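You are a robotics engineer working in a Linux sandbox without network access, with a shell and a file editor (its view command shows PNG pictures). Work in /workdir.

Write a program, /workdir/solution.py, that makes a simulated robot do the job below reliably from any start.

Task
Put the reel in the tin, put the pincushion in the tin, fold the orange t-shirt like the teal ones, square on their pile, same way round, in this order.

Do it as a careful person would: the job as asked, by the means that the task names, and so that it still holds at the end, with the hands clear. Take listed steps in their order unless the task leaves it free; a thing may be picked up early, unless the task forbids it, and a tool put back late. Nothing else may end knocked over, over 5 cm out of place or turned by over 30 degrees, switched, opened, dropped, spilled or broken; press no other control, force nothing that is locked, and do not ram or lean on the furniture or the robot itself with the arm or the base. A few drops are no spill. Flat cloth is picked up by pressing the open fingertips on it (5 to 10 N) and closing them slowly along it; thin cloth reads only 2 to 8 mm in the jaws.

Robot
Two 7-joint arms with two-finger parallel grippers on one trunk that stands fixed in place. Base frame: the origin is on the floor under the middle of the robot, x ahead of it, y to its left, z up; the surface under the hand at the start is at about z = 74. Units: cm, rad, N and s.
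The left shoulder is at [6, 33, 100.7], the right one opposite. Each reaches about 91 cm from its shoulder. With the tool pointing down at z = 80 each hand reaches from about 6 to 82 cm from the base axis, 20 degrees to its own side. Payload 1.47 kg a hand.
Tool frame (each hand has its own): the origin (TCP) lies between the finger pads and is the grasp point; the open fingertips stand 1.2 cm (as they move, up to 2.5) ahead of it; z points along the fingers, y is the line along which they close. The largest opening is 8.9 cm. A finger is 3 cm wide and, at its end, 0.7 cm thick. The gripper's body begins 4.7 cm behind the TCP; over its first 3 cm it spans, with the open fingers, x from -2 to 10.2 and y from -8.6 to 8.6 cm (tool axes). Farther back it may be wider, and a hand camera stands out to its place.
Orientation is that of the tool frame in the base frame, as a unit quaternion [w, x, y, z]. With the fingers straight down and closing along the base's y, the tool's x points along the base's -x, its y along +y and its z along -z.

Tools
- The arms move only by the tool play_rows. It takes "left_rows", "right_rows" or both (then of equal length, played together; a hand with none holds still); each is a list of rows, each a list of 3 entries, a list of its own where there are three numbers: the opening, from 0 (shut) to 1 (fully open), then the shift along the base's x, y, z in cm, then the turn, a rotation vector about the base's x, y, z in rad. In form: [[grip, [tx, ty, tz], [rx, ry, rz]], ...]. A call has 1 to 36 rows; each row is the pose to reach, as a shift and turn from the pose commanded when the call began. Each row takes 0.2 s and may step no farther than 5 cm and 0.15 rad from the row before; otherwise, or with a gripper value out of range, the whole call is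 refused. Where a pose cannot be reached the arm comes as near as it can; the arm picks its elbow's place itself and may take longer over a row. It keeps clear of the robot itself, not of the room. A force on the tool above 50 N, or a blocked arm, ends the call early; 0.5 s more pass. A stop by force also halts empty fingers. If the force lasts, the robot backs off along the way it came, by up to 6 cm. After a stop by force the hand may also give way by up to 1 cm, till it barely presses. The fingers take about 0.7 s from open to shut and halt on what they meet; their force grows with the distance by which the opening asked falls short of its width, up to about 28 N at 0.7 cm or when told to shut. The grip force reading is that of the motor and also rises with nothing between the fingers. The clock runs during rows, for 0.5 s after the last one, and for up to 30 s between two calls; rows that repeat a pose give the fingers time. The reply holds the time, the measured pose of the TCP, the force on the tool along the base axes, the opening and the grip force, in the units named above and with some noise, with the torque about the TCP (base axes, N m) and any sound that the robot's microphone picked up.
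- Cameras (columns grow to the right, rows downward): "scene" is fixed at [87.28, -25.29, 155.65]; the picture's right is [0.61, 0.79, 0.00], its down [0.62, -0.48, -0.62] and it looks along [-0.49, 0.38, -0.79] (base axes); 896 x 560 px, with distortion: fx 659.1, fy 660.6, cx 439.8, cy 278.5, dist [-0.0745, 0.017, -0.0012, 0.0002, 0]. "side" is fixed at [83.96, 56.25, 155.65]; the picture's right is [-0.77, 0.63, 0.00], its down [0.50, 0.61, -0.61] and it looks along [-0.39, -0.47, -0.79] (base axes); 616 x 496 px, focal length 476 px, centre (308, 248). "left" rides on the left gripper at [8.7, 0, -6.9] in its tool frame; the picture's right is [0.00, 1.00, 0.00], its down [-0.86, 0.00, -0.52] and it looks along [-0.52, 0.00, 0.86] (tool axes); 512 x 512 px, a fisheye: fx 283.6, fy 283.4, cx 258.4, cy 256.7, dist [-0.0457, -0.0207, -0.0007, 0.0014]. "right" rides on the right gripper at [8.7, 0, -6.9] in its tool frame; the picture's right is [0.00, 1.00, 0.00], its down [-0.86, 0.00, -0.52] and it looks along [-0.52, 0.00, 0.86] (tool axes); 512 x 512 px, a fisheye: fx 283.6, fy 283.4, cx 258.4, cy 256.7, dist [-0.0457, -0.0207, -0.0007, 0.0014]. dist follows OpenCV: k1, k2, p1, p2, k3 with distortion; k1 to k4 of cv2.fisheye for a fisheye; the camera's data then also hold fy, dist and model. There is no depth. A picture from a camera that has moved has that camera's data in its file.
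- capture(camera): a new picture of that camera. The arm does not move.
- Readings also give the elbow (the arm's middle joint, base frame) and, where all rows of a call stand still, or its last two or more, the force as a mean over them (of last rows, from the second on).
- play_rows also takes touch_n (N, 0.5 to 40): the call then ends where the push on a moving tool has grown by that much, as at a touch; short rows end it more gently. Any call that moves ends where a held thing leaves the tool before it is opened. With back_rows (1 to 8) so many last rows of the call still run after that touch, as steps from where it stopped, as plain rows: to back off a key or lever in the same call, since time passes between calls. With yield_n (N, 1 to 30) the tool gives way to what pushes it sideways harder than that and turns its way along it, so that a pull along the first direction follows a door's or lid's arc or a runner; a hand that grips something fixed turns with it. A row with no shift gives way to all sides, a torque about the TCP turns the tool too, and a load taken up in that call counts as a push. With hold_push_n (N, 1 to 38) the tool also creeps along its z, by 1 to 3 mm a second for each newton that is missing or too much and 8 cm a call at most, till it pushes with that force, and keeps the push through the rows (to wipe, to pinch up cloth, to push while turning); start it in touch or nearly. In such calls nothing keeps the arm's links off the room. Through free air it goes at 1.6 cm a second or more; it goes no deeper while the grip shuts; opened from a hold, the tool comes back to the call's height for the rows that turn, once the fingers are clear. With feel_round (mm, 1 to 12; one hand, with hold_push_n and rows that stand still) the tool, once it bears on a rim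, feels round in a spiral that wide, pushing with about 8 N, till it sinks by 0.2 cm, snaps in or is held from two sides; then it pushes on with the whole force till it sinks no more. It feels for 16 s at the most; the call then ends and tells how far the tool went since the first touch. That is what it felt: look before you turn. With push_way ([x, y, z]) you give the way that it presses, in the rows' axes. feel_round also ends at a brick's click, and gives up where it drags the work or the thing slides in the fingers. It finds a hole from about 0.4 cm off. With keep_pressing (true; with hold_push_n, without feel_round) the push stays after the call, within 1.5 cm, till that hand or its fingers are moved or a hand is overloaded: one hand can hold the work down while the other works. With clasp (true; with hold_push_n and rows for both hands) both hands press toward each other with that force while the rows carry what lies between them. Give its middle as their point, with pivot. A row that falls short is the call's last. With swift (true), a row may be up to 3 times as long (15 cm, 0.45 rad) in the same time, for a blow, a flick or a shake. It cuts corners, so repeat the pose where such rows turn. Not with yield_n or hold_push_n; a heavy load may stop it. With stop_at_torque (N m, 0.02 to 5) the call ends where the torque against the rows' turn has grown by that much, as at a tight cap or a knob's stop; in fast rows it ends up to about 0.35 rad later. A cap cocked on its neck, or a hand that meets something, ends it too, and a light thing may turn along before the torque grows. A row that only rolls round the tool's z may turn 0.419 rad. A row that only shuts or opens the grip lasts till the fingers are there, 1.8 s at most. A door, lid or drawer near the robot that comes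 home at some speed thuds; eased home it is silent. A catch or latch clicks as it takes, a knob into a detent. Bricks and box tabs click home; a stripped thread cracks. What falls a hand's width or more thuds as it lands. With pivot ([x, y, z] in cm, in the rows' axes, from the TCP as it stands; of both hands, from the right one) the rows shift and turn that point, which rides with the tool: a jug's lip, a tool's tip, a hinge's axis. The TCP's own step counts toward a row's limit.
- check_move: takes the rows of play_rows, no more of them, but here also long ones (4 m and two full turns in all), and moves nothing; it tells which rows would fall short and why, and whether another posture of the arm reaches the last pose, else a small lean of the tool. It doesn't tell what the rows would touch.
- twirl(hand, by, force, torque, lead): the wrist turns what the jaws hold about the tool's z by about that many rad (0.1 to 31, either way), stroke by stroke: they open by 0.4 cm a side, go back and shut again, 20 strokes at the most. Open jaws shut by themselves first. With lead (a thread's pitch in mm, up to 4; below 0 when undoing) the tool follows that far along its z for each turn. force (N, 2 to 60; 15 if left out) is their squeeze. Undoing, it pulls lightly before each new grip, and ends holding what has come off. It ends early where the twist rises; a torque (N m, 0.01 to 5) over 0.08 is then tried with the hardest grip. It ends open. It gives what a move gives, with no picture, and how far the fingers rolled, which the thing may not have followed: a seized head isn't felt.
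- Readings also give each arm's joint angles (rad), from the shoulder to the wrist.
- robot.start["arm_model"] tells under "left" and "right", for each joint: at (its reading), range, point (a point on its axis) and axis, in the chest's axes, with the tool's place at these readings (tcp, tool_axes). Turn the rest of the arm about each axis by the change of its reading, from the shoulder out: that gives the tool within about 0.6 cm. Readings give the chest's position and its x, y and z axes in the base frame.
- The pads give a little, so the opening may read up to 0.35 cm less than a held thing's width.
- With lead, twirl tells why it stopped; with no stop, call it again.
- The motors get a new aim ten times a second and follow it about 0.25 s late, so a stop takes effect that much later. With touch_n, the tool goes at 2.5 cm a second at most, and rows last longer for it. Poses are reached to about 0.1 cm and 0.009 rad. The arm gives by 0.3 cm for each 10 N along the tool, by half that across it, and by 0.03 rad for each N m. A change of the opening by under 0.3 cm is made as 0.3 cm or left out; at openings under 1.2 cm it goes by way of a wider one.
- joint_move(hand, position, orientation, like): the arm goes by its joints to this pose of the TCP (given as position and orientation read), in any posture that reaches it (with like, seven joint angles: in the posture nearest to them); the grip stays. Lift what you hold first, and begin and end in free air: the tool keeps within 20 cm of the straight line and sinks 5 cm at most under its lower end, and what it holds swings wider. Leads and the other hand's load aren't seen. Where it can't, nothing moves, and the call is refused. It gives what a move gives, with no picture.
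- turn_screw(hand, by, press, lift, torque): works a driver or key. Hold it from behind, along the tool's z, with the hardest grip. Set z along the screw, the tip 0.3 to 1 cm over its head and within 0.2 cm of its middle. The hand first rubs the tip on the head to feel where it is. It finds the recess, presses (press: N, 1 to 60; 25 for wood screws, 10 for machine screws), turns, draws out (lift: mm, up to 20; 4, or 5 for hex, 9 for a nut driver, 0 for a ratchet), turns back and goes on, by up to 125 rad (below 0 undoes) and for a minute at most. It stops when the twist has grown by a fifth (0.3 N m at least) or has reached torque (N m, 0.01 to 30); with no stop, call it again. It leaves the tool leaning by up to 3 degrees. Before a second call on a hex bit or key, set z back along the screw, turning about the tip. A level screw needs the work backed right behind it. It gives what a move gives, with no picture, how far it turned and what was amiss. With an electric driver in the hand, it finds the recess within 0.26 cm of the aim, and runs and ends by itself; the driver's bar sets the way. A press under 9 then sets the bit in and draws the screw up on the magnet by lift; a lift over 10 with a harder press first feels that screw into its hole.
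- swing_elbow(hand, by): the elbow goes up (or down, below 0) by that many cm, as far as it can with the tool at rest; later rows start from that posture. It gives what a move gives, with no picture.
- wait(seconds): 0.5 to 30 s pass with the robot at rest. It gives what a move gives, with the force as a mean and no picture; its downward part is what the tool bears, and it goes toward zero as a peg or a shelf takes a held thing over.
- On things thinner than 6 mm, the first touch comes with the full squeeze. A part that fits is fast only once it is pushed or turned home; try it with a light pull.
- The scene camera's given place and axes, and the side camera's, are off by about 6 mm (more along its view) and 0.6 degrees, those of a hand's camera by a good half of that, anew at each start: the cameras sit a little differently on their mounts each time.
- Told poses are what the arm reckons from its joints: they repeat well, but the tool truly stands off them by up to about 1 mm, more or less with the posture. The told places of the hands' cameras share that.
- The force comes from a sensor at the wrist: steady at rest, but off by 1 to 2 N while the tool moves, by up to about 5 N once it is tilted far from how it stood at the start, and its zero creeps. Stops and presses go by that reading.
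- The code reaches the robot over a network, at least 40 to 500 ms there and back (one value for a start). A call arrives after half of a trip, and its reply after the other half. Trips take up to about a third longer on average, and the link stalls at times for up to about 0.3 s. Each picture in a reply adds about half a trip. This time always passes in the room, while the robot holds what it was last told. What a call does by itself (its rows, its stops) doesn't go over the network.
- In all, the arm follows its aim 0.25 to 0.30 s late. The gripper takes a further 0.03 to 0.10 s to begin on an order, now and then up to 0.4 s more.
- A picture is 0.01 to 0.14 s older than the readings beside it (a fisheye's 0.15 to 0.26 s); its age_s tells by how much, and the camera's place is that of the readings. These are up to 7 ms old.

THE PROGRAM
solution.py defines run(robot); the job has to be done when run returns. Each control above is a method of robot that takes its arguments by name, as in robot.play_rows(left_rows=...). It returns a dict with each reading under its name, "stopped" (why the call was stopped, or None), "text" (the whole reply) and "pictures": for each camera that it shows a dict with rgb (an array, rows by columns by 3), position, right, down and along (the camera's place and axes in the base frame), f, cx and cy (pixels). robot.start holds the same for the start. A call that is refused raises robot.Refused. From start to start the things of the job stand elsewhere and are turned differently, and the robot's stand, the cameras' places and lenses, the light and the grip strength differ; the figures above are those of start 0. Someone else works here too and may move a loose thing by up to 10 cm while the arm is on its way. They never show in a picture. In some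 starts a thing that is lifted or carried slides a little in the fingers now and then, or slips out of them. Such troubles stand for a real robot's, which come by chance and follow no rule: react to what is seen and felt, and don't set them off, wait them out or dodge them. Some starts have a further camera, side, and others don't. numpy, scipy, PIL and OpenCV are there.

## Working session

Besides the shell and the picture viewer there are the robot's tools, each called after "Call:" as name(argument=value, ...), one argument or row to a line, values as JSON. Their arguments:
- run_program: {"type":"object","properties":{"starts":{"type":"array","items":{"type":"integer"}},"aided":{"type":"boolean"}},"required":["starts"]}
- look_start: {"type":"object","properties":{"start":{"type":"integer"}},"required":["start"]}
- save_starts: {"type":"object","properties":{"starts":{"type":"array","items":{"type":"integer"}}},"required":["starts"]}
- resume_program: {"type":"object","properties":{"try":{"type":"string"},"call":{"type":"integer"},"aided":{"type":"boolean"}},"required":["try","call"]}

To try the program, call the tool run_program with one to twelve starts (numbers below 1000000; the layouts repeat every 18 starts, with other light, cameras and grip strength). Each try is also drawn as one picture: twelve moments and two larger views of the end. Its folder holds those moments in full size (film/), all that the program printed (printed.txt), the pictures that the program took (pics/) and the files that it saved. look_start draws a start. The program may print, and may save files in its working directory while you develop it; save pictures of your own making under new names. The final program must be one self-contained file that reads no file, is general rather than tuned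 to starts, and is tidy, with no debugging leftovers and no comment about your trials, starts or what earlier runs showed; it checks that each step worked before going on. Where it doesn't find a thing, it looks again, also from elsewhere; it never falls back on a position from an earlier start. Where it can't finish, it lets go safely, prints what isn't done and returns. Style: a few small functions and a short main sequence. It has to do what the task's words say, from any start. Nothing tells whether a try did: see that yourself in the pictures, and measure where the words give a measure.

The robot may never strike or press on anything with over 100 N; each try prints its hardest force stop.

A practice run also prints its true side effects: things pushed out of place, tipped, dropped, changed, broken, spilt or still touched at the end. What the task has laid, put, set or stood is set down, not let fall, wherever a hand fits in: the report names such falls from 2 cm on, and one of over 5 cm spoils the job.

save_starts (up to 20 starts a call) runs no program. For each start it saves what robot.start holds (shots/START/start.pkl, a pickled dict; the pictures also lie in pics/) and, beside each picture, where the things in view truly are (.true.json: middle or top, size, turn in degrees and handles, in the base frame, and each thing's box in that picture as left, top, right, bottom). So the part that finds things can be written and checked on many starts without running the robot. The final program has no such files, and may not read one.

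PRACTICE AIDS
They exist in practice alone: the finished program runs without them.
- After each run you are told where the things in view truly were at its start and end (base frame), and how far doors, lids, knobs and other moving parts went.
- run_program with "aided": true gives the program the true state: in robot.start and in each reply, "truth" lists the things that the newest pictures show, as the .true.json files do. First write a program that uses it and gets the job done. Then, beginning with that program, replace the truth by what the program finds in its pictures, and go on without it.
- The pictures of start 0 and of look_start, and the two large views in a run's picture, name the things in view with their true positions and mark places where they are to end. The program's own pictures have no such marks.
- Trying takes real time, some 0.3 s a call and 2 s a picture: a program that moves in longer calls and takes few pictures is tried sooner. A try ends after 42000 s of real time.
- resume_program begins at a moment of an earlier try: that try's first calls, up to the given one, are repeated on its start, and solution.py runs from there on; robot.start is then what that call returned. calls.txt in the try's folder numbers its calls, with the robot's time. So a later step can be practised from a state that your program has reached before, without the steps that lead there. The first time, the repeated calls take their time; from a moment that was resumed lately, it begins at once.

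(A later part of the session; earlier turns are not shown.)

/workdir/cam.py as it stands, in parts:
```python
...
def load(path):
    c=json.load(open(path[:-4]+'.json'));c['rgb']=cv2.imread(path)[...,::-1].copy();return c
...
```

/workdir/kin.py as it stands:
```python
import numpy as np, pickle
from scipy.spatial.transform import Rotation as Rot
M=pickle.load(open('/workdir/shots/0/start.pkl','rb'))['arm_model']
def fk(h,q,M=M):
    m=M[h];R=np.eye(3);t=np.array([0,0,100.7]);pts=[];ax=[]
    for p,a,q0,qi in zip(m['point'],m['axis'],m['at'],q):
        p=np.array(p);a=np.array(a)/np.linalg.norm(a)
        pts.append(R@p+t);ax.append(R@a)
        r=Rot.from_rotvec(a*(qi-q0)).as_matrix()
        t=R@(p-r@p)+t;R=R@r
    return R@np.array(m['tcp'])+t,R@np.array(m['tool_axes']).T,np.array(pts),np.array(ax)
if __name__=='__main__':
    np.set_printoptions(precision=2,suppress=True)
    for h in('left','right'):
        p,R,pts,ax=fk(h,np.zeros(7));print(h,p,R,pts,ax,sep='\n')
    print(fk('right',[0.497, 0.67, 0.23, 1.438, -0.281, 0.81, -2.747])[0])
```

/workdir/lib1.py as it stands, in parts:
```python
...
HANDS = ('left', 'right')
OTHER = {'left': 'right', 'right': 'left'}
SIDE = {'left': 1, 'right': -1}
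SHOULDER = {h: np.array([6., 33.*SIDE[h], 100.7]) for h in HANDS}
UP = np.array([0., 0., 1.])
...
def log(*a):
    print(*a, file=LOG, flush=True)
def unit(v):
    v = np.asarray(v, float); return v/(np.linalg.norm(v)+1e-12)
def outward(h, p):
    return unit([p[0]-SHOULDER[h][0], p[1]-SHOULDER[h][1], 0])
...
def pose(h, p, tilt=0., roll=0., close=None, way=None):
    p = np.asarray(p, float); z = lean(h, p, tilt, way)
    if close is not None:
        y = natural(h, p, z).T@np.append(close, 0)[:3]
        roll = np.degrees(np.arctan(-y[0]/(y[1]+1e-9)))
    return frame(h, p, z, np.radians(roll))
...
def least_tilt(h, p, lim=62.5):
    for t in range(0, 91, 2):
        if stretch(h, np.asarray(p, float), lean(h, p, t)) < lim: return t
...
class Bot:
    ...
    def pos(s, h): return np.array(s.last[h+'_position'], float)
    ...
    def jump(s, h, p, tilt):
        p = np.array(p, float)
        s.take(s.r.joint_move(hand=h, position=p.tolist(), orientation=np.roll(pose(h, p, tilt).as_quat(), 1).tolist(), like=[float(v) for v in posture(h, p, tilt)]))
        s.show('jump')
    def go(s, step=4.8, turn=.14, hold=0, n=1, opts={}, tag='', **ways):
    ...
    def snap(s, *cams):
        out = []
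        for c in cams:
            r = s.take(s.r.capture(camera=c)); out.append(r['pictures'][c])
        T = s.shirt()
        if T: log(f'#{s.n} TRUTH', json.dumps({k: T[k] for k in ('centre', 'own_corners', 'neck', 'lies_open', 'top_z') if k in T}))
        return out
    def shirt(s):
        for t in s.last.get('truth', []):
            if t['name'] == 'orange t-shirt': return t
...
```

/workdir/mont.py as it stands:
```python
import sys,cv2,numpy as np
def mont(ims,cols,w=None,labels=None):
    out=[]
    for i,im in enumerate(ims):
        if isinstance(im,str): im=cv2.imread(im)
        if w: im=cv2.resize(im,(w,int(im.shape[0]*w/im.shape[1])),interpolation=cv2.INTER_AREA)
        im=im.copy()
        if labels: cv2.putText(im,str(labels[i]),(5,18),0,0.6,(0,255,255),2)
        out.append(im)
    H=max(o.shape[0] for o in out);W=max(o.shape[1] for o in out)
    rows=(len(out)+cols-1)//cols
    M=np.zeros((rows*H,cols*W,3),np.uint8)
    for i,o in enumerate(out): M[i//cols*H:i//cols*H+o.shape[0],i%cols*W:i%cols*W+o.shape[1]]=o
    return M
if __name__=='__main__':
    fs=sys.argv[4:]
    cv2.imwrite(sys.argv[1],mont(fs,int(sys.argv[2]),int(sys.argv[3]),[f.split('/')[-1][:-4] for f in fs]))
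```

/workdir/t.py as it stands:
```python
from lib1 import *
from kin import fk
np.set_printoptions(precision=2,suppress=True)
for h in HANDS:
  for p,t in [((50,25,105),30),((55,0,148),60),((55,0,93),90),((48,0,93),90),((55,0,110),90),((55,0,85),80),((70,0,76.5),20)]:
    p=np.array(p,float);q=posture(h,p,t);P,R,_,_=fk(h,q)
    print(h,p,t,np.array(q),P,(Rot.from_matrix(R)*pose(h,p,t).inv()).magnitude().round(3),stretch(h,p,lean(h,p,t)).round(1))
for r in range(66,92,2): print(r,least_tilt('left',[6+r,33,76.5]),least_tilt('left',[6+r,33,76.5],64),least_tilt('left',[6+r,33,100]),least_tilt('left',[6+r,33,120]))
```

```bash
cd /workdir; sed -i 's/(Rot.from_matrix(R)\*pose(h,p,t).inv()).magnitude().round(3)/round((Rot.from_matrix(R)*pose(h,p,t).inv()).magnitude(),3)/' t.py; python3 t.py
```

```text
left [ 50.  25. 105.] 30 [ 0.18 -0.47  0.    2.46  0.    0.64  0.  ] [ 49.98  25.   105.02] 0.0 33.8
left [ 55.   0. 148.] 60 [0.59 0.12 0.   0.89 0.   1.08 0.  ] [ 54.98   0.01 148.  ] 0.0 63.0
left [55.  0. 93.] 90 [ 0.59  0.74  0.    2.31  0.   -1.48  0.  ] [54.99  0.01 93.01] 0.0 37.6
left [48.  0. 93.] 90 [ 0.67  0.69  0.    2.5   0.   -1.62  0.  ] [47.99  0.01 93.01] 0.0 32.5
left [ 55.   0. 110.] 90 [ 0.59  0.19  0.    2.43  0.   -1.06  0.  ] [ 54.98   0.02 110.01] 0.0 34.4
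left [55.  0. 85.] 80 [ 0.59  0.85  0.    2.28  0.   -1.39  0.  ] [54.99  0.01 85.01] 0.0 38.4
left [70.   0.  76.5] 20 [0.48 0.89 0.   1.43 0.   0.47 0.  ] [69.99  0.01 76.52] 0.0 56.5
right [ 50.  25. 105.] 30 [0.92 0.5  0.   1.32 0.   0.79 0.  ] [ 49.98  24.97 105.01] 0.0 58.1
right [ 55.   0. 148.] 60 [0.59 0.12 0.   0.89 0.   1.08 0.  ] [ 54.97  -0.03 147.99] 0.0 63.0
right [55.  0. 93.] 90 [ 0.59  0.74  0.    2.31  0.   -1.48  0.  ] [54.98 -0.02 93.01] 0.0 37.6
right [48.  0. 93.] 90 [ 0.67  0.69  0.    2.5   0.   -1.62  0.  ] [47.98 -0.02 93.01] 0.0 32.5
right [ 55.   0. 110.] 90 [ 0.59  0.19  0.    2.43  0.   -1.06  0.  ] [ 54.97  -0.02 110.  ] 0.0 34.4
right [55.  0. 85.] 80 [ 0.59  0.85  0.    2.28  0.   -1.39  0.  ] [54.98 -0.02 85.01] 0.0 38.4
right [70.   0.  76.5] 20 [0.48 0.89 0.   1.43 0.   0.47 0.  ] [69.97 -0.02 76.53] 0.0 56.5
66 0 0 2 24
68 0 0 6 28
70 0 0 10 32
72 6 2 14 36
74 10 6 20 40
76 16 12 24 44
78 22 16 28 48
80 28 22 34 54
82 34 28 38 60
84 44 36 44 66
86 None 48 52 80
88 None None 66 None
90 None None None None
```

```bash
cd /workdir; python3 - <<'E'
import pickle
T={tuple(pickle.load(open(f'shots/{i}/start.pkl','rb'))['left_position']):i for i in range(18)}
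open('which.py','w').write('WHICH=%r\ndef which(robot): return min(WHICH.items(), key=lambda kv: np.linalg.norm(np.array(kv[0])-robot.start["left_position"]))[1]\n'%T)
E
cat > exp.py <<'E'
def home(b):
    for h in HANDS:
        b.jump(h, [48, 27*SIDE[h], 108], 25)
def hangpt(h, z=145): return np.array([58., 12*SIDE[h], z])
def lookpose(o, h):
    p = SHOULDER[o]+outward(o, hangpt(h))*41; p[2] = 126
    return (p, pose(o, p, 88), 1)
def shake(b, h, amp=12, k=3):
    p = b.pos(h)
    b.go(step=14, opts=dict(swift=True), tag='shake', **{h: [(p-UP*amp, None, None), (None, None, None), (p, None, None), (None, None, None)]*k})
def run(robot):
    b = Bot(robot); w = which(robot)
    T = b.shirt(); c = np.array(T['centre'])
    V = {0:'ns',1:'n',6:'ls',7:'l',9:'ts',12:'ns',16:'ls',17:'ts',14:'n',15:'t',5:'ns',10:'ls'}[w]
    log('variant', V)
    home(b); b.snap('left', 'right')
    if V[0] == 'n':
        tip = np.array(T['neck']); d = unit((tip-c)*[1,1,0]); g = tip-d*1.8; g[2] = 76.4; op = .5
    elif V[0] == 'l':
        tip = np.array(T['own_corners'][3]); d = unit((tip-c)*[1,1,0]); g = tip+d*.5; g[2] = 76.8; op = .65
    else:
        g = c.copy(); g[2] = 80.6; d = np.array([1., 0, 0]); op = .35
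    h = min(HANDS, key=lambda h: np.linalg.norm((g-SHOULDER[h])[:2])); o = OTHER[h]
    R = pose(h, g, least_tilt(h, g+UP*4), close=np.cross(UP, d))
    b.go(**{h: (g+UP*7, R, op)}, tag='above'); b.snap(h)
    b.go(**{h: (g, R, op)}, step=2.5, tag='down')
    b.go(**{h: (None, None, 0)}, tag='shut')
    H = hangpt(h)
    b.go(**{h: [(g+UP*22-outward(h, g)*6, None, 0), (H, pose(h, H, 60), 0)], o: [(None, None, None), lookpose(o, h)]}, tag='lift')
    b.snap(o, 'scene')
    if 's' in V:
        shake(b, h); b.snap(o)
    for k in range(2):
        T = b.shirt(); oc = np.array(T['own_corners']); g = oc[oc[:, 2].argmin()]+UP*1.5
        log('lowest', oc[:, 2].argmin(), g)
        if g[2] < 86: log('too low'); g[2] = 86
        R = pose(o, g, 85); d = outward(o, g)
        b.go(**{o: (g-d*12, R, 1)}, tag='pre'); b.snap(o)
        oc = np.array(b.shirt()['own_corners']); g = oc[oc[:, 2].argmin()]+UP*1.5; g[2] = max(g[2], 86)
        b.go(**{o: [(g+d*.7, R, 1), (None, None, 0)]}, step=4, tag='grab')
        if k == 1: break
        H = hangpt(o)
        b.go(**{h: [(None, None, 1), lookpose(h, o), (None, None, None)], o: [(None, None, None), (b.pos(o)*[1, 1, 0]+UP*max(100, g[2]), None, None), (H, pose(o, H, 60), 0)]}, tag='swap')
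        h, o = o, h
        if 's' in V: shake(b, h)
        b.snap(o, 'scene')
    L = np.linalg.norm(b.pos(h)-b.pos(o)); log('span', L)
    P = {x: np.array([58, SIDE[x]*(L/2-3), 120.]) for x in HANDS}
    b.go(**{x: (P[x], pose(x, P[x], 60), 0) for x in HANDS}, tag='spread'); b.snap('scene', 'side')
    for k in range(3):
        b.go(**{x: (b.pos(x)+[0, SIDE[x]*1.7, 0], None, 0) for x in HANDS}, tag='pull')
    b.snap('scene', 'left')
E
cat lib1.py which.py exp.py > solution.py
```

```text
(no output)
```

Call:
run_program(
  starts=[0,1,6,7,9,12,16,17,14,15,5,10],
  aided=true,
)

```text
start 0: the program ran to its end; ended at 66 s after 31 calls; force stops 0; side effects: order tee is still touched; picture: runs/005_start0/film.png
truly, at the start (base frame, cm): reel middle [50.7, 7.6, 75.5], turned -60.0 degrees; mending tin top [57.6, 35.3, 74.4], turned -57.0 degrees; pincushion middle [48.1, -13.1, 75.6], turned 76.0 degrees; orange t-shirt middle [64.8, -6.5, 76.6], its own corners (two of the hem, then the upper outer ends) [[66.3, -7.7, 74.1], [64.6, -1.2, 74.1], [63.5, 2.9, 74.5], [69.1, -15.4, 74.1]], the middle of its top edge [67.9, 4.5, 74.1], 24% lying open; tin middle [57.6, 35.3, 75.7], turned -57.0 degrees
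truly, at the end (base frame, cm): reel middle [50.7, 7.6, 75.5], turned -60.0 degrees; mending tin top [57.6, 35.3, 74.4], turned -57.0 degrees; pincushion middle [48.1, -13.1, 75.6], turned 76.0 degrees; orange t-shirt middle [59.1, 3.1, 120.2], its own corners (two of the hem, then the upper outer ends) [[58.5, -18.0, 119.0], [61.1, -16.2, 118.0], [62.2, 16.0, 117.7], [62.7, 5.6, 103.8]], the middle of its top edge [58.0, 18.6, 116.1], 22% lying open

start 1: the program ran to its end; ended at 40 s after 28 calls; force stops 0; side effects: order tee is still touched; picture: runs/005_start1/film.png
truly, at the start (base frame, cm): reel middle [49.8, 26.4, 75.5], turned -36.0 degrees; mending tin top [59.5, 43.6, 74.4], turned -48.0 degrees; pincushion middle [53.9, -17.9, 75.6], turned 157.0 degrees; orange t-shirt middle [59.5, 6.0, 76.6], its own corners (two of the hem, then the upper outer ends) [[61.1, 4.9, 74.1], [59.1, 11.3, 74.1], [57.8, 15.3, 74.5], [64.3, -2.7, 74.1]], the middle of its top edge [62.2, 17.2, 74.1], 23% lying open; tin middle [59.5, 43.6, 75.7], turned -48.0 degrees
truly, at the end (base frame, cm): reel middle [49.8, 26.4, 75.5], turned -36.0 degrees; mending tin top [59.5, 43.6, 74.4], turned -48.0 degrees; pincushion middle [53.9, -17.9, 75.6], turned 157.0 degrees; orange t-shirt middle [59.5, -18.7, 98.5], its own corners (two of the hem, then the upper outer ends) [[60.6, -20.2, 117.9], [54.7, -24.0, 108.0], [54.7, -19.0, 82.2], [64.7, -19.1, 88.4]], the middle of its top edge [60.6, -24.3, 79.5], 11% lying open

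start 6: the program ran to its end; ended at 62 s after 31 calls; force stops 0; side effects: order tee is still touched; picture: runs/005_start6/film.png
truly, at the start (base frame, cm): reel middle [56.4, 30.9, 75.5], turned 159.0 degrees; mending tin top [53.6, 16.2, 74.4], turned -92.0 degrees; pincushion middle [60.6, -36.5, 75.6], turned -68.0 degrees; orange t-shirt middle [68.4, -8.5, 76.6], its own corners (two of the hem, then the upper outer ends) [[70.0, -9.5, 74.1], [67.8, -3.2, 74.1], [66.5, 0.8, 74.5], [73.3, -17.1, 74.1]], the middle of its top edge [70.8, 2.7, 74.1], 24% lying open; tin middle [53.6, 16.2, 75.7], turned -92.0 degrees
truly, at the end (base frame, cm): reel middle [56.4, 30.9, 75.5], turned 159.0 degrees; mending tin top [53.6, 16.2, 74.4], turned -92.0 degrees; pincushion middle [60.6, -36.5, 75.6], turned -68.0 degrees; orange t-shirt middle [58.8, 3.4, 114.4], its own corners (two of the hem, then the upper outer ends) [[57.2, -23.3, 118.6], [55.9, -1.6, 106.7], [57.0, 23.5, 119.5], [57.0, -7.4, 96.8]], the middle of its top edge [58.3, 15.8, 103.9], 21% lying open

start 7: the program ran to its end; ended at 50 s after 28 calls; force stops 0; side effects: order tee is still touched; picture: runs/005_start7/film.png
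truly, at the start (base frame, cm): reel middle [51.0, 28.7, 75.5], turned 43.0 degrees; mending tin top [54.7, 47.5, 74.4], turned -63.0 degrees; pincushion middle [48.4, -28.3, 75.6], turned -25.0 degrees; orange t-shirt middle [62.7, 9.2, 76.6], its own corners (two of the hem, then the upper outer ends) [[64.4, 8.4, 74.1], [61.3, 14.3, 74.1], [59.2, 18.0, 74.5], [68.9, 1.5, 74.1]], the middle of its top edge [63.2, 20.7, 74.1], 24% lying open; tin middle [54.7, 47.5, 75.7], turned -63.0 degrees; folded teal t-shirt middle [69.1, -16.2, 77.1], turned -110.0 degrees; folded teal t-shirt middle [69.6, -16.9, 75.0], turned -113.0 degrees
truly, at the end (base frame, cm): reel middle [51.0, 28.7, 75.5], turned 43.0 degrees; mending tin top [54.7, 47.5, 74.4], turned -63.0 degrees; pincushion middle [48.4, -28.3, 75.6], turned -25.0 degrees; orange t-shirt middle [60.0, -2.7, 113.0], its own corners (two of the hem, then the upper outer ends) [[57.0, 22.2, 118.4], [59.0, 1.2, 105.7], [59.3, -21.6, 118.0], [59.8, 8.4, 94.3]], the middle of its top edge [62.8, -14.9, 102.2], 20% lying open; folded teal t-shirt middle [69.1, -16.2, 77.1], turned -110.0 degrees

start 9: the program ran to its end; ended at 64 s after 31 calls; force stops 0; side effects: order tee is still touched; picture: runs/005_start9/film.png
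truly, at the start (base frame, cm): reel middle [56.4, 5.2, 75.5], turned -156.0 degrees; mending tin top [76.8, 24.8, 74.4], turned -76.0 degrees; pincushion middle [50.7, -24.4, 75.6], turned -67.0 degrees; orange t-shirt middle [69.3, -17.7, 76.6], its own corners (two of the hem, then the upper outer ends) [[71.1, -18.0, 74.1], [66.8, -12.9, 74.1], [64.0, -9.7, 74.5], [77.1, -23.8, 74.1]], the middle of its top edge [67.3, -6.3, 74.1], 24% lying open; folded teal t-shirt middle [64.1, -42.3, 77.1], turned -66.0 degrees; folded teal t-shirt middle [65.4, -42.7, 75.0], turned -68.0 degrees
truly, at the end (base frame, cm): reel middle [56.4, 5.2, 75.5], turned -156.0 degrees; mending tin top [76.8, 24.8, 74.4], turned -76.0 degrees; pincushion middle [50.7, -24.4, 75.6], turned -67.0 degrees; orange t-shirt middle [59.3, 3.6, 118.5], its own corners (two of the hem, then the upper outer ends) [[59.4, -6.5, 122.2], [55.9, 19.1, 118.6], [55.4, 19.3, 121.4], [58.5, -20.5, 118.4]], the middle of its top edge [52.9, 1.4, 115.3], 29% lying open

start 12: the program ran to its end; ended at 61 s after 31 calls; force stops 0; side effects: order tee is still touched; picture: runs/005_start12/film.png
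truly, at the start (base frame, cm): reel middle [52.4, 11.5, 75.5], turned -138.0 degrees; mending tin top [59.9, 36.0, 74.4], turned 161.0 degrees; pincushion middle [48.2, -12.5, 75.6], turned -113.0 degrees; orange t-shirt middle [69.4, -0.4, 76.6], its own corners (two of the hem, then the upper outer ends) [[71.2, -0.7, 74.1], [66.9, 4.4, 74.1], [64.2, 7.6, 74.5], [77.1, -6.6, 74.1]], the middle of its top edge [67.5, 11.0, 74.1], 24% lying open; tin middle [59.9, 36.0, 75.7], turned 161.0 degrees
truly, at the end (base frame, cm): reel middle [52.4, 11.5, 75.5], turned -138.0 degrees; mending tin top [59.9, 36.0, 74.4], turned 161.0 degrees; pincushion middle [48.2, -12.5, 75.6], turned -113.0 degrees; orange t-shirt middle [59.0, 4.5, 121.7], its own corners (two of the hem, then the upper outer ends) [[59.7, -17.4, 118.1], [59.8, -15.9, 118.8], [56.8, 18.6, 119.6], [66.0, 16.2, 116.5]], the middle of its top edge [57.4, 18.6, 115.1], 22% lying open

start 16: the program ran to its end; ended at 47 s after 31 calls; force stops 0; side effects: order tee is still touched; picture: runs/005_start16/film.png
truly, at the start (base frame, cm): reel middle [55.1, 12.6, 75.5], turned -108.0 degrees; mending tin top [65.4, 29.3, 74.4], turned -125.0 degrees; pincushion middle [56.0, -23.0, 75.6], turned 177.0 degrees; orange t-shirt middle [70.6, -17.8, 76.6], its own corners (two of the hem, then the upper outer ends) [[72.5, -18.0, 74.1], [67.7, -13.3, 74.1], [64.7, -10.3, 74.5], [78.9, -23.2, 74.1]], the middle of its top edge [67.7, -6.6, 74.1], 24% lying open; tin middle [65.4, 29.3, 75.7], turned -125.0 degrees
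truly, at the end (base frame, cm): reel middle [55.1, 12.6, 75.5], turned -108.0 degrees; mending tin top [65.4, 29.3, 74.4], turned -125.0 degrees; pincushion middle [56.0, -23.0, 75.6], turned 177.0 degrees; orange t-shirt middle [58.9, 2.2, 115.0], its own corners (two of the hem, then the upper outer ends) [[57.1, -24.4, 119.8], [55.0, -4.3, 111.7], [57.1, 24.5, 118.5], [58.2, -9.2, 96.1]], the middle of its top edge [58.1, 15.3, 104.3], 22% lying open

start 17: the program ran to its end; ended at 55 s after 31 calls; force stops 0; side effects: order tee is still touched; picture: runs/005_start17/film.png
truly, at the start (base frame, cm): reel middle [55.5, 31.0, 75.5], turned 11.0 degrees; mending tin top [69.6, 31.7, 74.4], turned -152.0 degrees; pincushion middle [57.5, -3.4, 75.6], turned 98.0 degrees; orange t-shirt middle [68.3, 4.2, 76.6], its own corners (two of the hem, then the upper outer ends) [[70.1, 3.7, 74.1], [66.4, 9.2, 74.1], [64.0, 12.7, 74.5], [75.3, -2.8, 74.1]], the middle of its top edge [67.7, 15.7, 74.1], 24% lying open; tin middle [69.6, 31.7, 75.7], turned -152.0 degrees; folded teal t-shirt middle [65.1, -31.0, 77.1], turned -89.0 degrees; folded teal t-shirt middle [66.1, -31.8, 75.0], turned -92.0 degrees
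truly, at the end (base frame, cm): reel middle [55.5, 31.0, 75.5], turned 11.0 degrees; mending tin top [69.6, 31.7, 74.4], turned -152.0 degrees; pincushion middle [57.5, -3.4, 75.6], turned 98.0 degrees; orange t-shirt middle [58.0, -0.6, 114.3], its own corners (two of the hem, then the upper outer ends) [[60.0, -10.9, 101.4], [57.5, -18.4, 118.1], [52.0, -1.4, 97.4], [56.9, 16.5, 112.4]], the middle of its top edge [51.8, 13.5, 118.8], 27% lying open

start 14: the program ran to its end; ended at 39 s after 28 calls; force stops 0; side effects: order tee is still touched; picture: runs/005_start14/film.png
truly, at the start (base frame, cm): reel middle [56.3, 28.4, 75.5], turned 145.0 degrees; mending tin top [60.6, 50.6, 74.4], turned 23.0 degrees; pincushion middle [47.6, 16.8, 75.6], turned 133.0 degrees; orange t-shirt middle [69.1, 22.1, 76.6], its own corners (two of the hem, then the upper outer ends) [[70.8, 21.2, 74.1], [68.2, 27.4, 74.1], [66.5, 31.2, 74.5], [74.7, 13.9, 74.1]], the middle of its top edge [70.6, 33.5, 74.1], 24% lying open; tin middle [60.6, 50.6, 75.7], turned 23.0 degrees; folded teal t-shirt middle [71.0, -4.2, 77.1], turned -86.0 degrees; folded teal t-shirt middle [72.4, -4.7, 75.0], turned -89.0 degrees
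truly, at the end (base frame, cm): reel middle [54.3, 29.7, 75.5], turned 145.0 degrees; mending tin top [60.6, 50.6, 74.4], turned 23.0 degrees; pincushion middle [47.6, 16.8, 75.6], turned 133.0 degrees; orange t-shirt middle [61.2, -2.2, 111.3], its own corners (two of the hem, then the upper outer ends) [[56.3, -18.4, 118.7], [61.2, -15.4, 117.5], [56.5, 18.4, 119.4], [60.4, -13.8, 91.3]], the middle of its top edge [61.8, 10.3, 100.0], 17% lying open

start 15: the program ran to its end; ended at 56 s after 28 calls; force stops 0; side effects: none; picture: runs/005_start15/film.png
truly, at the start (base frame, cm): reel middle [53.4, 16.7, 75.5], turned 144.0 degrees; mending tin top [75.9, 35.5, 74.4], turned -151.0 degrees; pincushion middle [66.6, -7.8, 75.6], turned 86.0 degrees; orange t-shirt middle [76.3, 7.3, 76.6], its own corners (two of the hem, then the upper outer ends) [[78.0, 6.4, 74.1], [75.4, 12.6, 74.1], [73.7, 16.5, 74.5], [81.8, -0.9, 74.1]], the middle of its top edge [77.9, 18.7, 74.1], 24% lying open; folded teal t-shirt middle [66.5, -26.9, 77.1], turned -56.0 degrees; folded teal t-shirt middle [67.6, -27.3, 75.0], turned -59.0 degrees
truly, at the end (base frame, cm): reel middle [55.2, 16.2, 75.5], turned -36.0 degrees; mending tin top [75.9, 35.5, 74.4], turned -151.0 degrees; pincushion middle [66.6, -7.8, 75.6], turned 86.0 degrees; orange t-shirt middle [76.4, 7.3, 76.3], its own corners (two of the hem, then the upper outer ends) [[78.0, 6.5, 74.1], [75.3, 12.7, 74.1], [73.7, 16.6, 74.6], [81.8, -0.9, 74.1]], the middle of its top edge [77.9, 18.7, 74.1], 25% lying open; folded teal t-shirt middle [66.5, -26.9, 77.1], turned -56.0 degrees

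start 5: the program ran to its end; ended at 53 s after 31 calls; force stops 0; side effects: order tee is still touched; picture: runs/005_start5/film.png
truly, at the start (base frame, cm): reel middle [56.3, 12.7, 75.5], turned 171.0 degrees; mending tin top [69.9, 34.1, 74.4], turned -158.0 degrees; pincushion middle [60.6, -5.0, 75.6], turned 107.0 degrees; orange t-shirt middle [75.4, 12.3, 76.6], its own corners (two of the hem, then the upper outer ends) [[77.3, 12.4, 74.1], [71.9, 16.3, 74.1], [68.4, 18.8, 74.5], [84.4, 8.2, 74.1]], the middle of its top edge [70.8, 22.9, 74.1], 24% lying open
truly, at the end (base frame, cm): reel middle [56.3, 12.7, 75.5], turned 171.0 degrees; mending tin top [69.9, 34.1, 74.4], turned -158.0 degrees; pincushion middle [60.6, -5.0, 75.6], turned 107.0 degrees; orange t-shirt middle [59.8, 3.8, 120.5], its own corners (two of the hem, then the upper outer ends) [[59.3, -16.6, 118.4], [57.9, -16.9, 119.8], [61.9, 14.6, 115.6], [62.6, 13.8, 110.8]], the middle of its top edge [63.7, 16.8, 112.3], 21% lying open

start 10: the program ran to its end; ended at 56 s after 31 calls; force stops 0; side effects: order tee is still touched; picture: runs/005_start10/film.png
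truly, at the start (base frame, cm): reel middle [56.6, 22.7, 75.5], turned 9.0 degrees; mending tin top [65.3, 52.8, 74.4], turned -82.0 degrees; pincushion middle [55.7, 4.4, 75.6], turned -2.0 degrees; orange t-shirt middle [72.2, 21.5, 76.6], its own corners (two of the hem, then the upper outer ends) [[74.1, 21.1, 74.1], [69.7, 26.2, 74.1], [66.9, 29.3, 74.5], [80.0, 15.4, 74.1]], the middle of its top edge [70.1, 32.7, 74.1], 24% lying open; tin middle [65.3, 52.8, 75.7], turned -82.0 degrees; folded teal t-shirt middle [75.4, -21.1, 77.1], turned -95.0 degrees; folded teal t-shirt middle [76.4, -22.4, 75.0], turned -98.0 degrees
truly, at the end (base frame, cm): reel middle [56.6, 22.7, 75.5], turned 9.0 degrees; mending tin top [65.3, 52.8, 74.4], turned -82.0 degrees; pincushion middle [55.7, 4.4, 75.6], turned -2.0 degrees; orange t-shirt middle [59.7, -3.5, 114.1], its own corners (two of the hem, then the upper outer ends) [[56.8, 22.7, 118.6], [55.8, 0.6, 106.5], [58.9, -22.3, 118.6], [63.0, 6.6, 95.4]], the middle of its top edge [61.9, -14.4, 108.7], 24% lying open
```

```bash
cd /workdir; for d in runs/005_*; do echo $d $(head -1 $d/log.txt) $(grep '^#.*real' $d/log.txt | tail -1); done
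```

```text
runs/005_start0 variant ns #29 pull rows=1 miss=0.3 t=64.9 real=2632
runs/005_start1 variant n #26 pull rows=1 miss=0.1 t=39.9 real=1530
runs/005_start10 variant ls #29 pull rows=1 miss=0.3 t=55.4 real=2215
runs/005_start12 variant ns #29 pull rows=1 miss=0.4 t=60.3 real=2703
runs/005_start14 variant n #26 pull rows=1 miss=0.2 t=38.3 real=1455
runs/005_start15 variant t #26 pull rows=1 miss=0.1 t=54.6 real=781
runs/005_start16 variant ls #29 pull rows=1 miss=0.2 t=46.7 real=1772
runs/005_start17 variant ts #29 pull rows=1 miss=0.2 t=54.4 real=1935
runs/005_start5 variant ns #29 pull rows=1 miss=0.3 t=52.4 real=2353
runs/005_start6 variant ls #29 pull rows=1 miss=0.3 t=60.8 real=2350
runs/005_start7 variant l #26 pull rows=1 miss=0.3 t=49.6 real=1835
runs/005_start9 variant ts #29 pull rows=1 miss=1.8 t=63.1 real=2512
```

```bash
cd /workdir
grep -v '^     ' runs/005_start16/log.txt | cut -c1-230; grep -A2 -E 'shut|grab|pull' runs/005_start16/log.txt | grep '^    ' | cut -c1-140; ls runs/005_start16/pics/*.png | xargs -n1 basename | tr '\n' ' '
```

```text
variant ls
#1 jump t=3.7 real=6 
#2 jump t=7.2 real=15 
#4 TRUTH {"centre": [70.6, -17.8, 76.6], "own_corners": [[72.5, -18.0, 74.1], [67.7, -13.3, 74.1], [64.7, -10.3, 74.5], [78.9, -23.2, 74.1]], "neck": [67.7, -6.6, 74.1], "lies_open": 0.24, "top_z": 81.3}
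#5 above rows=9 miss=0.1 t=10.6 real=25 
#6 TRUTH {"centre": [70.6, -17.8, 76.6], "own_corners": [[72.5, -18.0, 74.1], [67.7, -13.3, 74.1], [64.7, -10.3, 74.5], [78.9, -23.2, 74.1]], "neck": [67.7, -6.6, 74.1], "lies_open": 0.24, "top_z": 81.3}
#7 down rows=3 miss=0.1 t=12.6 real=96 
#8 shut rows=1 miss=0.1 t=14.6 real=280 
#9 lift rows=16 miss=0.1 t=18.5 real=589 
#11 TRUTH {"centre": [57.2, -12.1, 122.3], "own_corners": [[64.7, -15.3, 118.3], [51.8, -14.4, 101.8], [53.6, -9.9, 100.7], [59.8, -11.2, 143.0]], "neck": [61.8, -8.7, 122.1], "lies_open": 0.11, "top_z": 147.6}
#12 shake rows=12 miss=0.0 t=22.4 real=788 
#13 TRUTH {"centre": [57.1, -12.5, 122.2], "own_corners": [[64.8, -14.5, 118.2], [51.5, -16.1, 101.7], [53.4, -10.8, 100.4], [59.8, -11.2, 142.9]], "neck": [61.4, -8.6, 121.8], "lies_open": 0.11, "top_z": 147.5}
lowest 2 [ 53.4 -10.8 101.9]
#14 pre rows=6 miss=0.1 t=24.4 real=866 
#15 TRUTH {"centre": [57.3, -12.4, 122.2], "own_corners": [[65.0, -14.5, 118.3], [51.9, -15.8, 101.7], [53.6, -10.6, 100.5], [59.8, -11.2, 143.0]], "neck": [61.5, -8.6, 121.9], "lies_open": 0.11, "top_z": 147.6}
#16 grab rows=5 miss=0.1 t=27.5 real=993 
#17 swap rows=19 miss=0.1 t=32.8 real=1182 
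#18 shake rows=12 miss=0.1 t=36.5 real=1328 
#20 TRUTH {"centre": [60.6, 13.3, 122.2], "own_corners": [[63.2, 12.7, 98.8], [59.2, 7.0, 114.7], [57.2, 12.4, 143.6], [62.1, 17.3, 103.0]], "neck": [53.5, 14.3, 126.8], "lies_open": 0.09, "top_z": 147.5}
lowest 0 [ 63.2  12.7 100.3]
#21 pre rows=7 miss=0.0 t=38.6 real=1430 
#22 TRUTH {"centre": [60.6, 13.2, 122.2], "own_corners": [[63.1, 12.7, 98.8], [59.1, 6.8, 114.7], [57.2, 12.4, 143.5], [62.0, 17.1, 103.0]], "neck": [53.6, 13.9, 126.8], "lies_open": 0.09, "top_z": 147.5}
#23 grab rows=5 miss=0.1 t=41.3 real=1534 
span 45.05450365945674
#24 spread rows=9 miss=0.1 t=44.1 real=1662 
#26 TRUTH {"centre": [58.9, 2.0, 111.8], "own_corners": [[57.1, -19.7, 119.8], [55.9, -6.6, 109.9], [57.1, 19.8, 118.5], [57.6, -9.3, 92.4]], "neck": [55.6, 14.5, 102.4], "lies_open": 0.21, "top_z": 123.3}
#27 pull rows=1 miss=0.1 t=45.1 real=1706 
#28 pull rows=1 miss=0.2 t=45.9 real=1740 
#29 pull rows=1 miss=0.2 t=46.7 real=1772 
#31 TRUTH {"centre": [58.9, 2.2, 115.0], "own_corners": [[57.1, -24.4, 119.8], [55.0, -4.3, 111.7], [57.1, 24.5, 118.5], [58.0, -9.2, 96.0]], "neck": [58.2, 15.3, 104.3], "lies_open": 0.21, "top_z": 123.0}
     l:[48.0, 27.0, 108.0] F[0.1, -0.7, -0.2] o=8.88 g=0.2 q=[0.15, -0.52, -0.0, 2.35, -0.0, 0.87, 0.01] 
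     r:[79.3, -23.4, 76.8] F[0.1, 0.0, 1.0] o=0.63 g=16.3 q=[0.14, 1.09, -0.01, 1.0, 0.01, 0.88, 0.7]
     l:[54.1, -11.1, 102.1] F[-0.2, 0.3, 0.6] o=0.27 g=27.7 q=[0.95, 0.49, -0.26, 2.22, -0.04, -1.03, 0.15] 
     r:[58.0, -12.0, 144.9] F[0.3, -0.1, -2.6] o=0.63 g=15.3 q=[0.19, -0.1, 0.17, 1.27, 0.04, 0.92, -0.02]
     l:[58.0, 12.0, 145.0] F[0.2, -0.3, 0.1] o=0.27 g=28.3 q=[0.03, -0.1, 0.31, 1.27, 0.06, 0.92, -0.03] 
     r:[63.6, 13.2, 100.3] F[0.1, -0.8, -1.3] o=0.21 g=27.3 q=[0.94, 0.75, -0.37, 1.84, -0.04, -0.9, 0.28]
     l:[57.9, 21.2, 120.0] F[0.6, -1.2, -0.5] o=0.27 g=27.7 q=[0.08, -0.41, 0.15, 2.3, 0.31, 0.21, -0.27] 
     r:[58.0, -21.3, 120.0] F[0.7, 0.6, -2.5] o=0.21 g=27.6 q=[-0.29, -0.45, 0.48, 2.26, 0.73, 0.28, -0.58]
     l:[58.0, 22.8, 120.0] F[0.0, -2.7, 0.2] o=0.27 g=27.7 q=[0.11, -0.42, 0.09, 2.31, 0.34, 0.22, -0.33] 
     r:[58.0, -22.8, 120.0] F[0.2, 2.5, -2.5] o=0.21 g=27.9 q=[-0.26, -0.45, 0.43, 2.27, 0.75, 0.29, -0.64]
     l:[58.0, 24.3, 120.0] F[0.1, -5.0, 0.0] o=0.27 g=27.6 q=[0.15, -0.42, 0.03, 2.31, 0.36, 0.23, -0.39] 
     r:[58.0, -24.3, 120.0] F[0.5, 5.3, -2.8] o=0.21 g=27.7 q=[-0.24, -0.45, 0.38, 2.27, 0.77, 0.31, -0.68]
000_left.png 000_right.png 000_scene.png 000_side.png 004_left.png 005_right.png 007_right.png 013_left.png 014_scene.png 016_left.png 019_left.png 024_right.png 025_scene.png 027_right.png 031_scene.png 032_side.png 036_scene.png 037_left.png 
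```

```bash
cd /workdir; python3 mont.py view/a.png 5 380 $(ls runs/005_start16/pics/*.png | tail -n +5)
```

```text
(no output)
```

View /workdir/view/a.png

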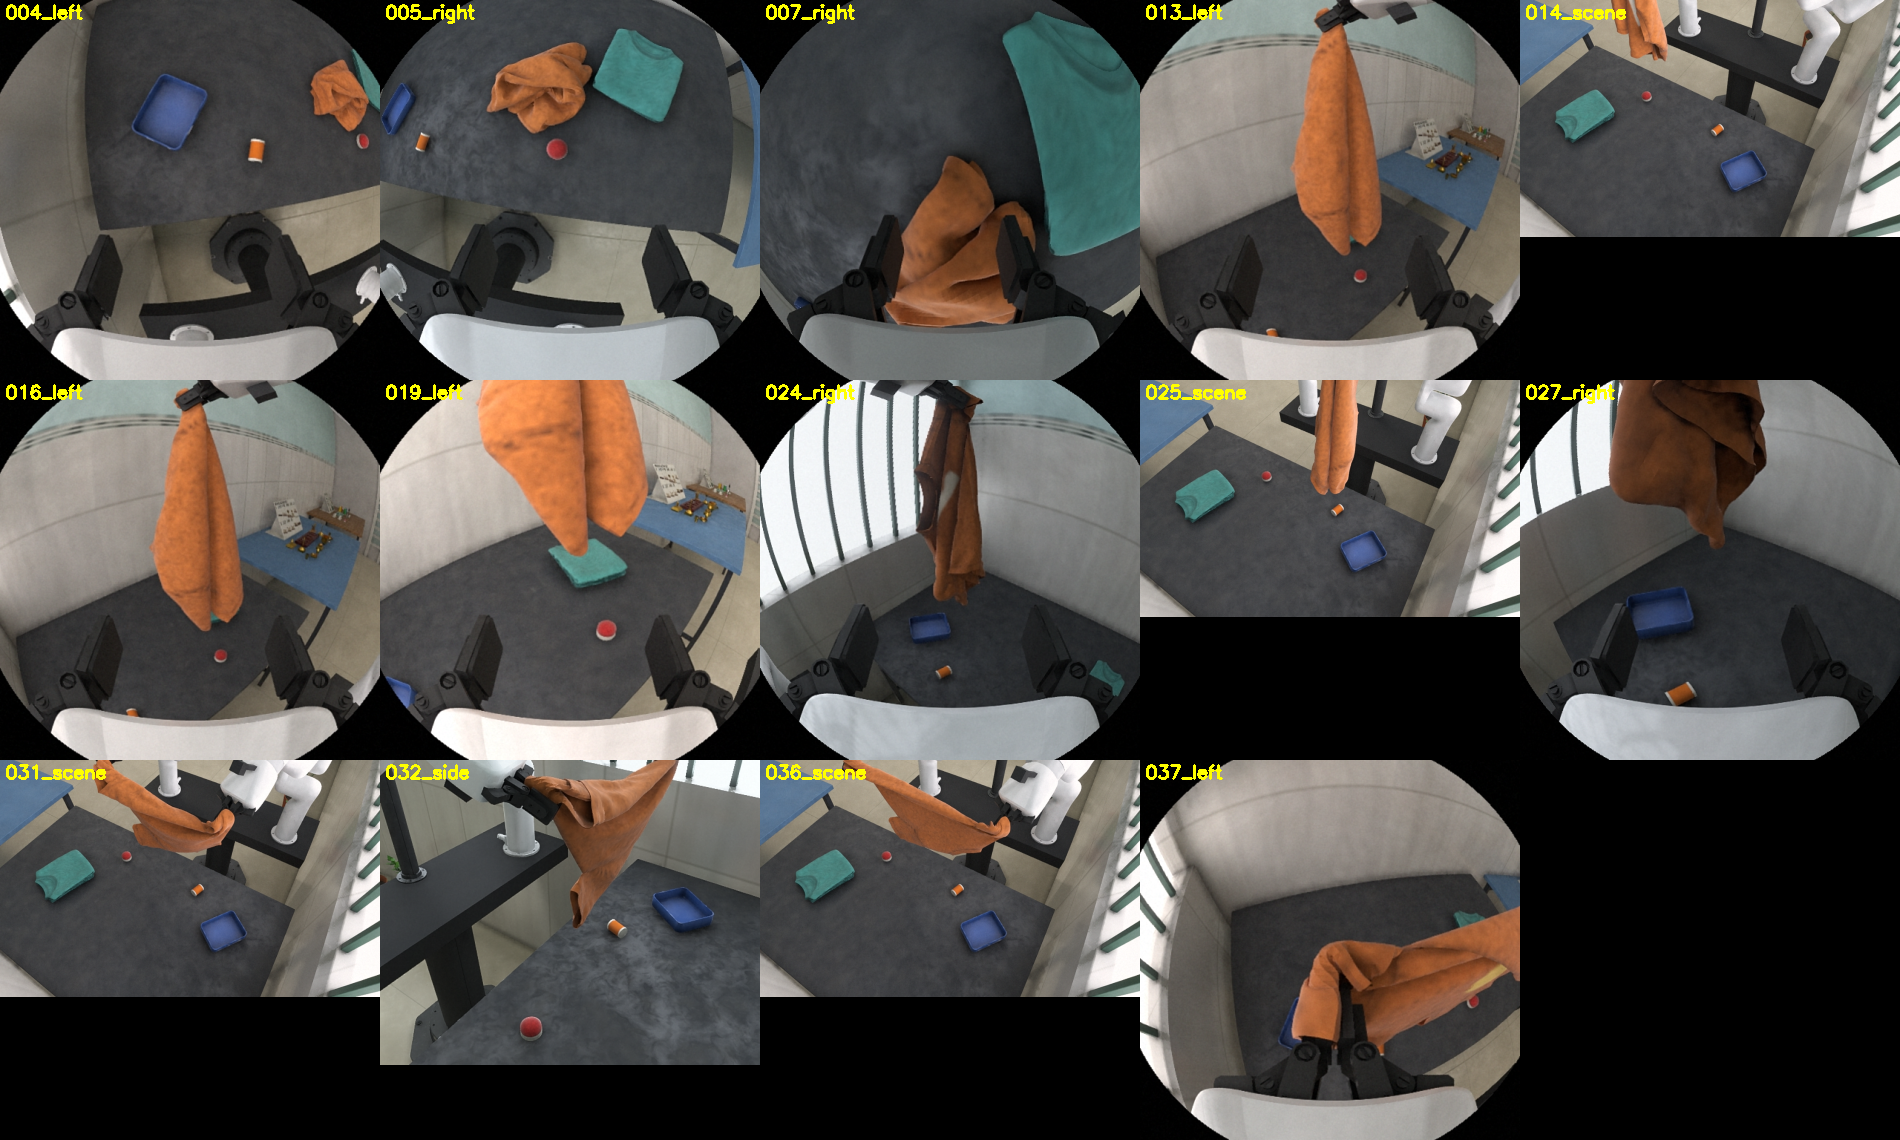

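```bash
cd /workdir; python3 - <<'E'
from mont import *
import glob,re,json
ims=[];lab=[]
for s in (0,12,1,6,7,10,9,17):
    fs=sorted(glob.glob(f'runs/005_start{s}/pics/*.png'))[7:]
    hs=[f for f in fs if 'left' in f or 'right' in f]
    v=open(f'runs/005_start{s}/log.txt').readline().split()[1]
    k=[1,3] if 's' in v else [0,2]
    for j in k: ims.append(cv2.imread(hs[j])[:400,110:400]);lab.append(f'{s}{v}')
    print(s,v)
    for l in open(f'runs/005_start{s}/log.txt'):
        if 'TRUTH' in l:
            T=json.loads(l.split('TRUTH')[1]); last=[c[2] for c in T['own_corners']],T['neck'][2]
        if l.startswith(('lowest','span','STOP')): print('   ',l.strip()[:60],last)
cv2.imwrite('view/a.png',mont(ims,6,None,lab))
E
```

```text
0 ns
    lowest 0 [ 65.7   7.7 113.4] ([111.9, 112.8, 126.8, 125.9], 140.9)
    lowest 2 [ 61.6 -15.1 113.1] ([144.0, 142.9, 111.6, 117.3], 108.5)
    span 32.41101818826433 ([144.0, 142.9, 111.6, 117.3], 108.5)
12 ns
    lowest 0 [ 66.3   7.5 113.7] ([112.2, 113.4, 126.2, 125.9], 140.5)
    lowest 2 [ 63.1 -12.  113. ] ([143.1, 143.6, 111.5, 115.7], 106.8)
    span 32.446073722409 ([143.1, 143.6, 111.5, 115.6], 106.7)
1 n
    lowest 0 [ 66.5   5.8 113.7] ([112.2, 113.2, 126.0, 125.7], 140.6)
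    lowest 2 [ 52.8 -13.4 108.7] ([143.0, 135.1, 107.2, 113.9], 104.7)
    span 36.703604727601345 ([142.9, 135.1, 107.3, 113.7], 104.6)
6 ls
    lowest 2 [ 53.2 -10.7 101.5] ([117.5, 101.1, 100.0, 142.9], 121.3)
    lowest 0 [ 64.7  10.9 102.6] ([101.1, 117.2, 144.4, 105.0], 127.4)
    span 43.04634479256049 ([101.1, 117.2, 144.5, 105.0], 127.4)
7 l
    lowest 2 [ 55.8  17.9 101.8] ([117.6, 101.6, 100.3, 142.7], 121.5)
    lowest 0 [ 57.2  -9.3 104.5] ([103.0, 117.8, 143.0, 103.7], 125.9)
    span 40.48496758057244 ([103.1, 117.8, 143.0, 103.7], 125.9)
10 ls
    lowest 2 [ 55.9  16.9 101.8] ([117.8, 101.5, 100.3, 142.4], 121.6)
    lowest 0 [ 58.8  -9.4 103.4] ([101.9, 117.0, 143.6, 103.4], 125.6)
    span 41.780640253591145 ([101.9, 117.0, 143.6, 103.4], 125.6)
9 ts
    lowest 1 [ 59.2 -12.5 116. ] ([119.0, 114.5, 116.2, 128.8], 129.6)
    lowest 3 [ 61.4  14.1 103. ] ([121.7, 143.9, 146.6, 101.5], 125.4)
    span 42.1325942709442 ([121.8, 143.9, 146.6, 101.5], 125.4)
    STOP stopped in row 1 (left hand): the arm was blocked (fore ([120.7, 119.0, 121.7, 118.5], 113.1)
    STOP stopped in row 1 (left hand): the arm was blocked (fore ([120.7, 119.0, 121.7, 118.5], 113.1)
17 ts
    lowest 1 [ 59.   11.3 115.5] ([118.8, 114.0, 116.6, 128.0], 129.6)
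    lowest 3 [ 67.3  -5.  114.8] ([127.5, 143.0, 127.4, 113.3], 132.9)
    span 32.33005722234341 ([127.5, 143.0, 127.4, 113.3], 132.9)
```

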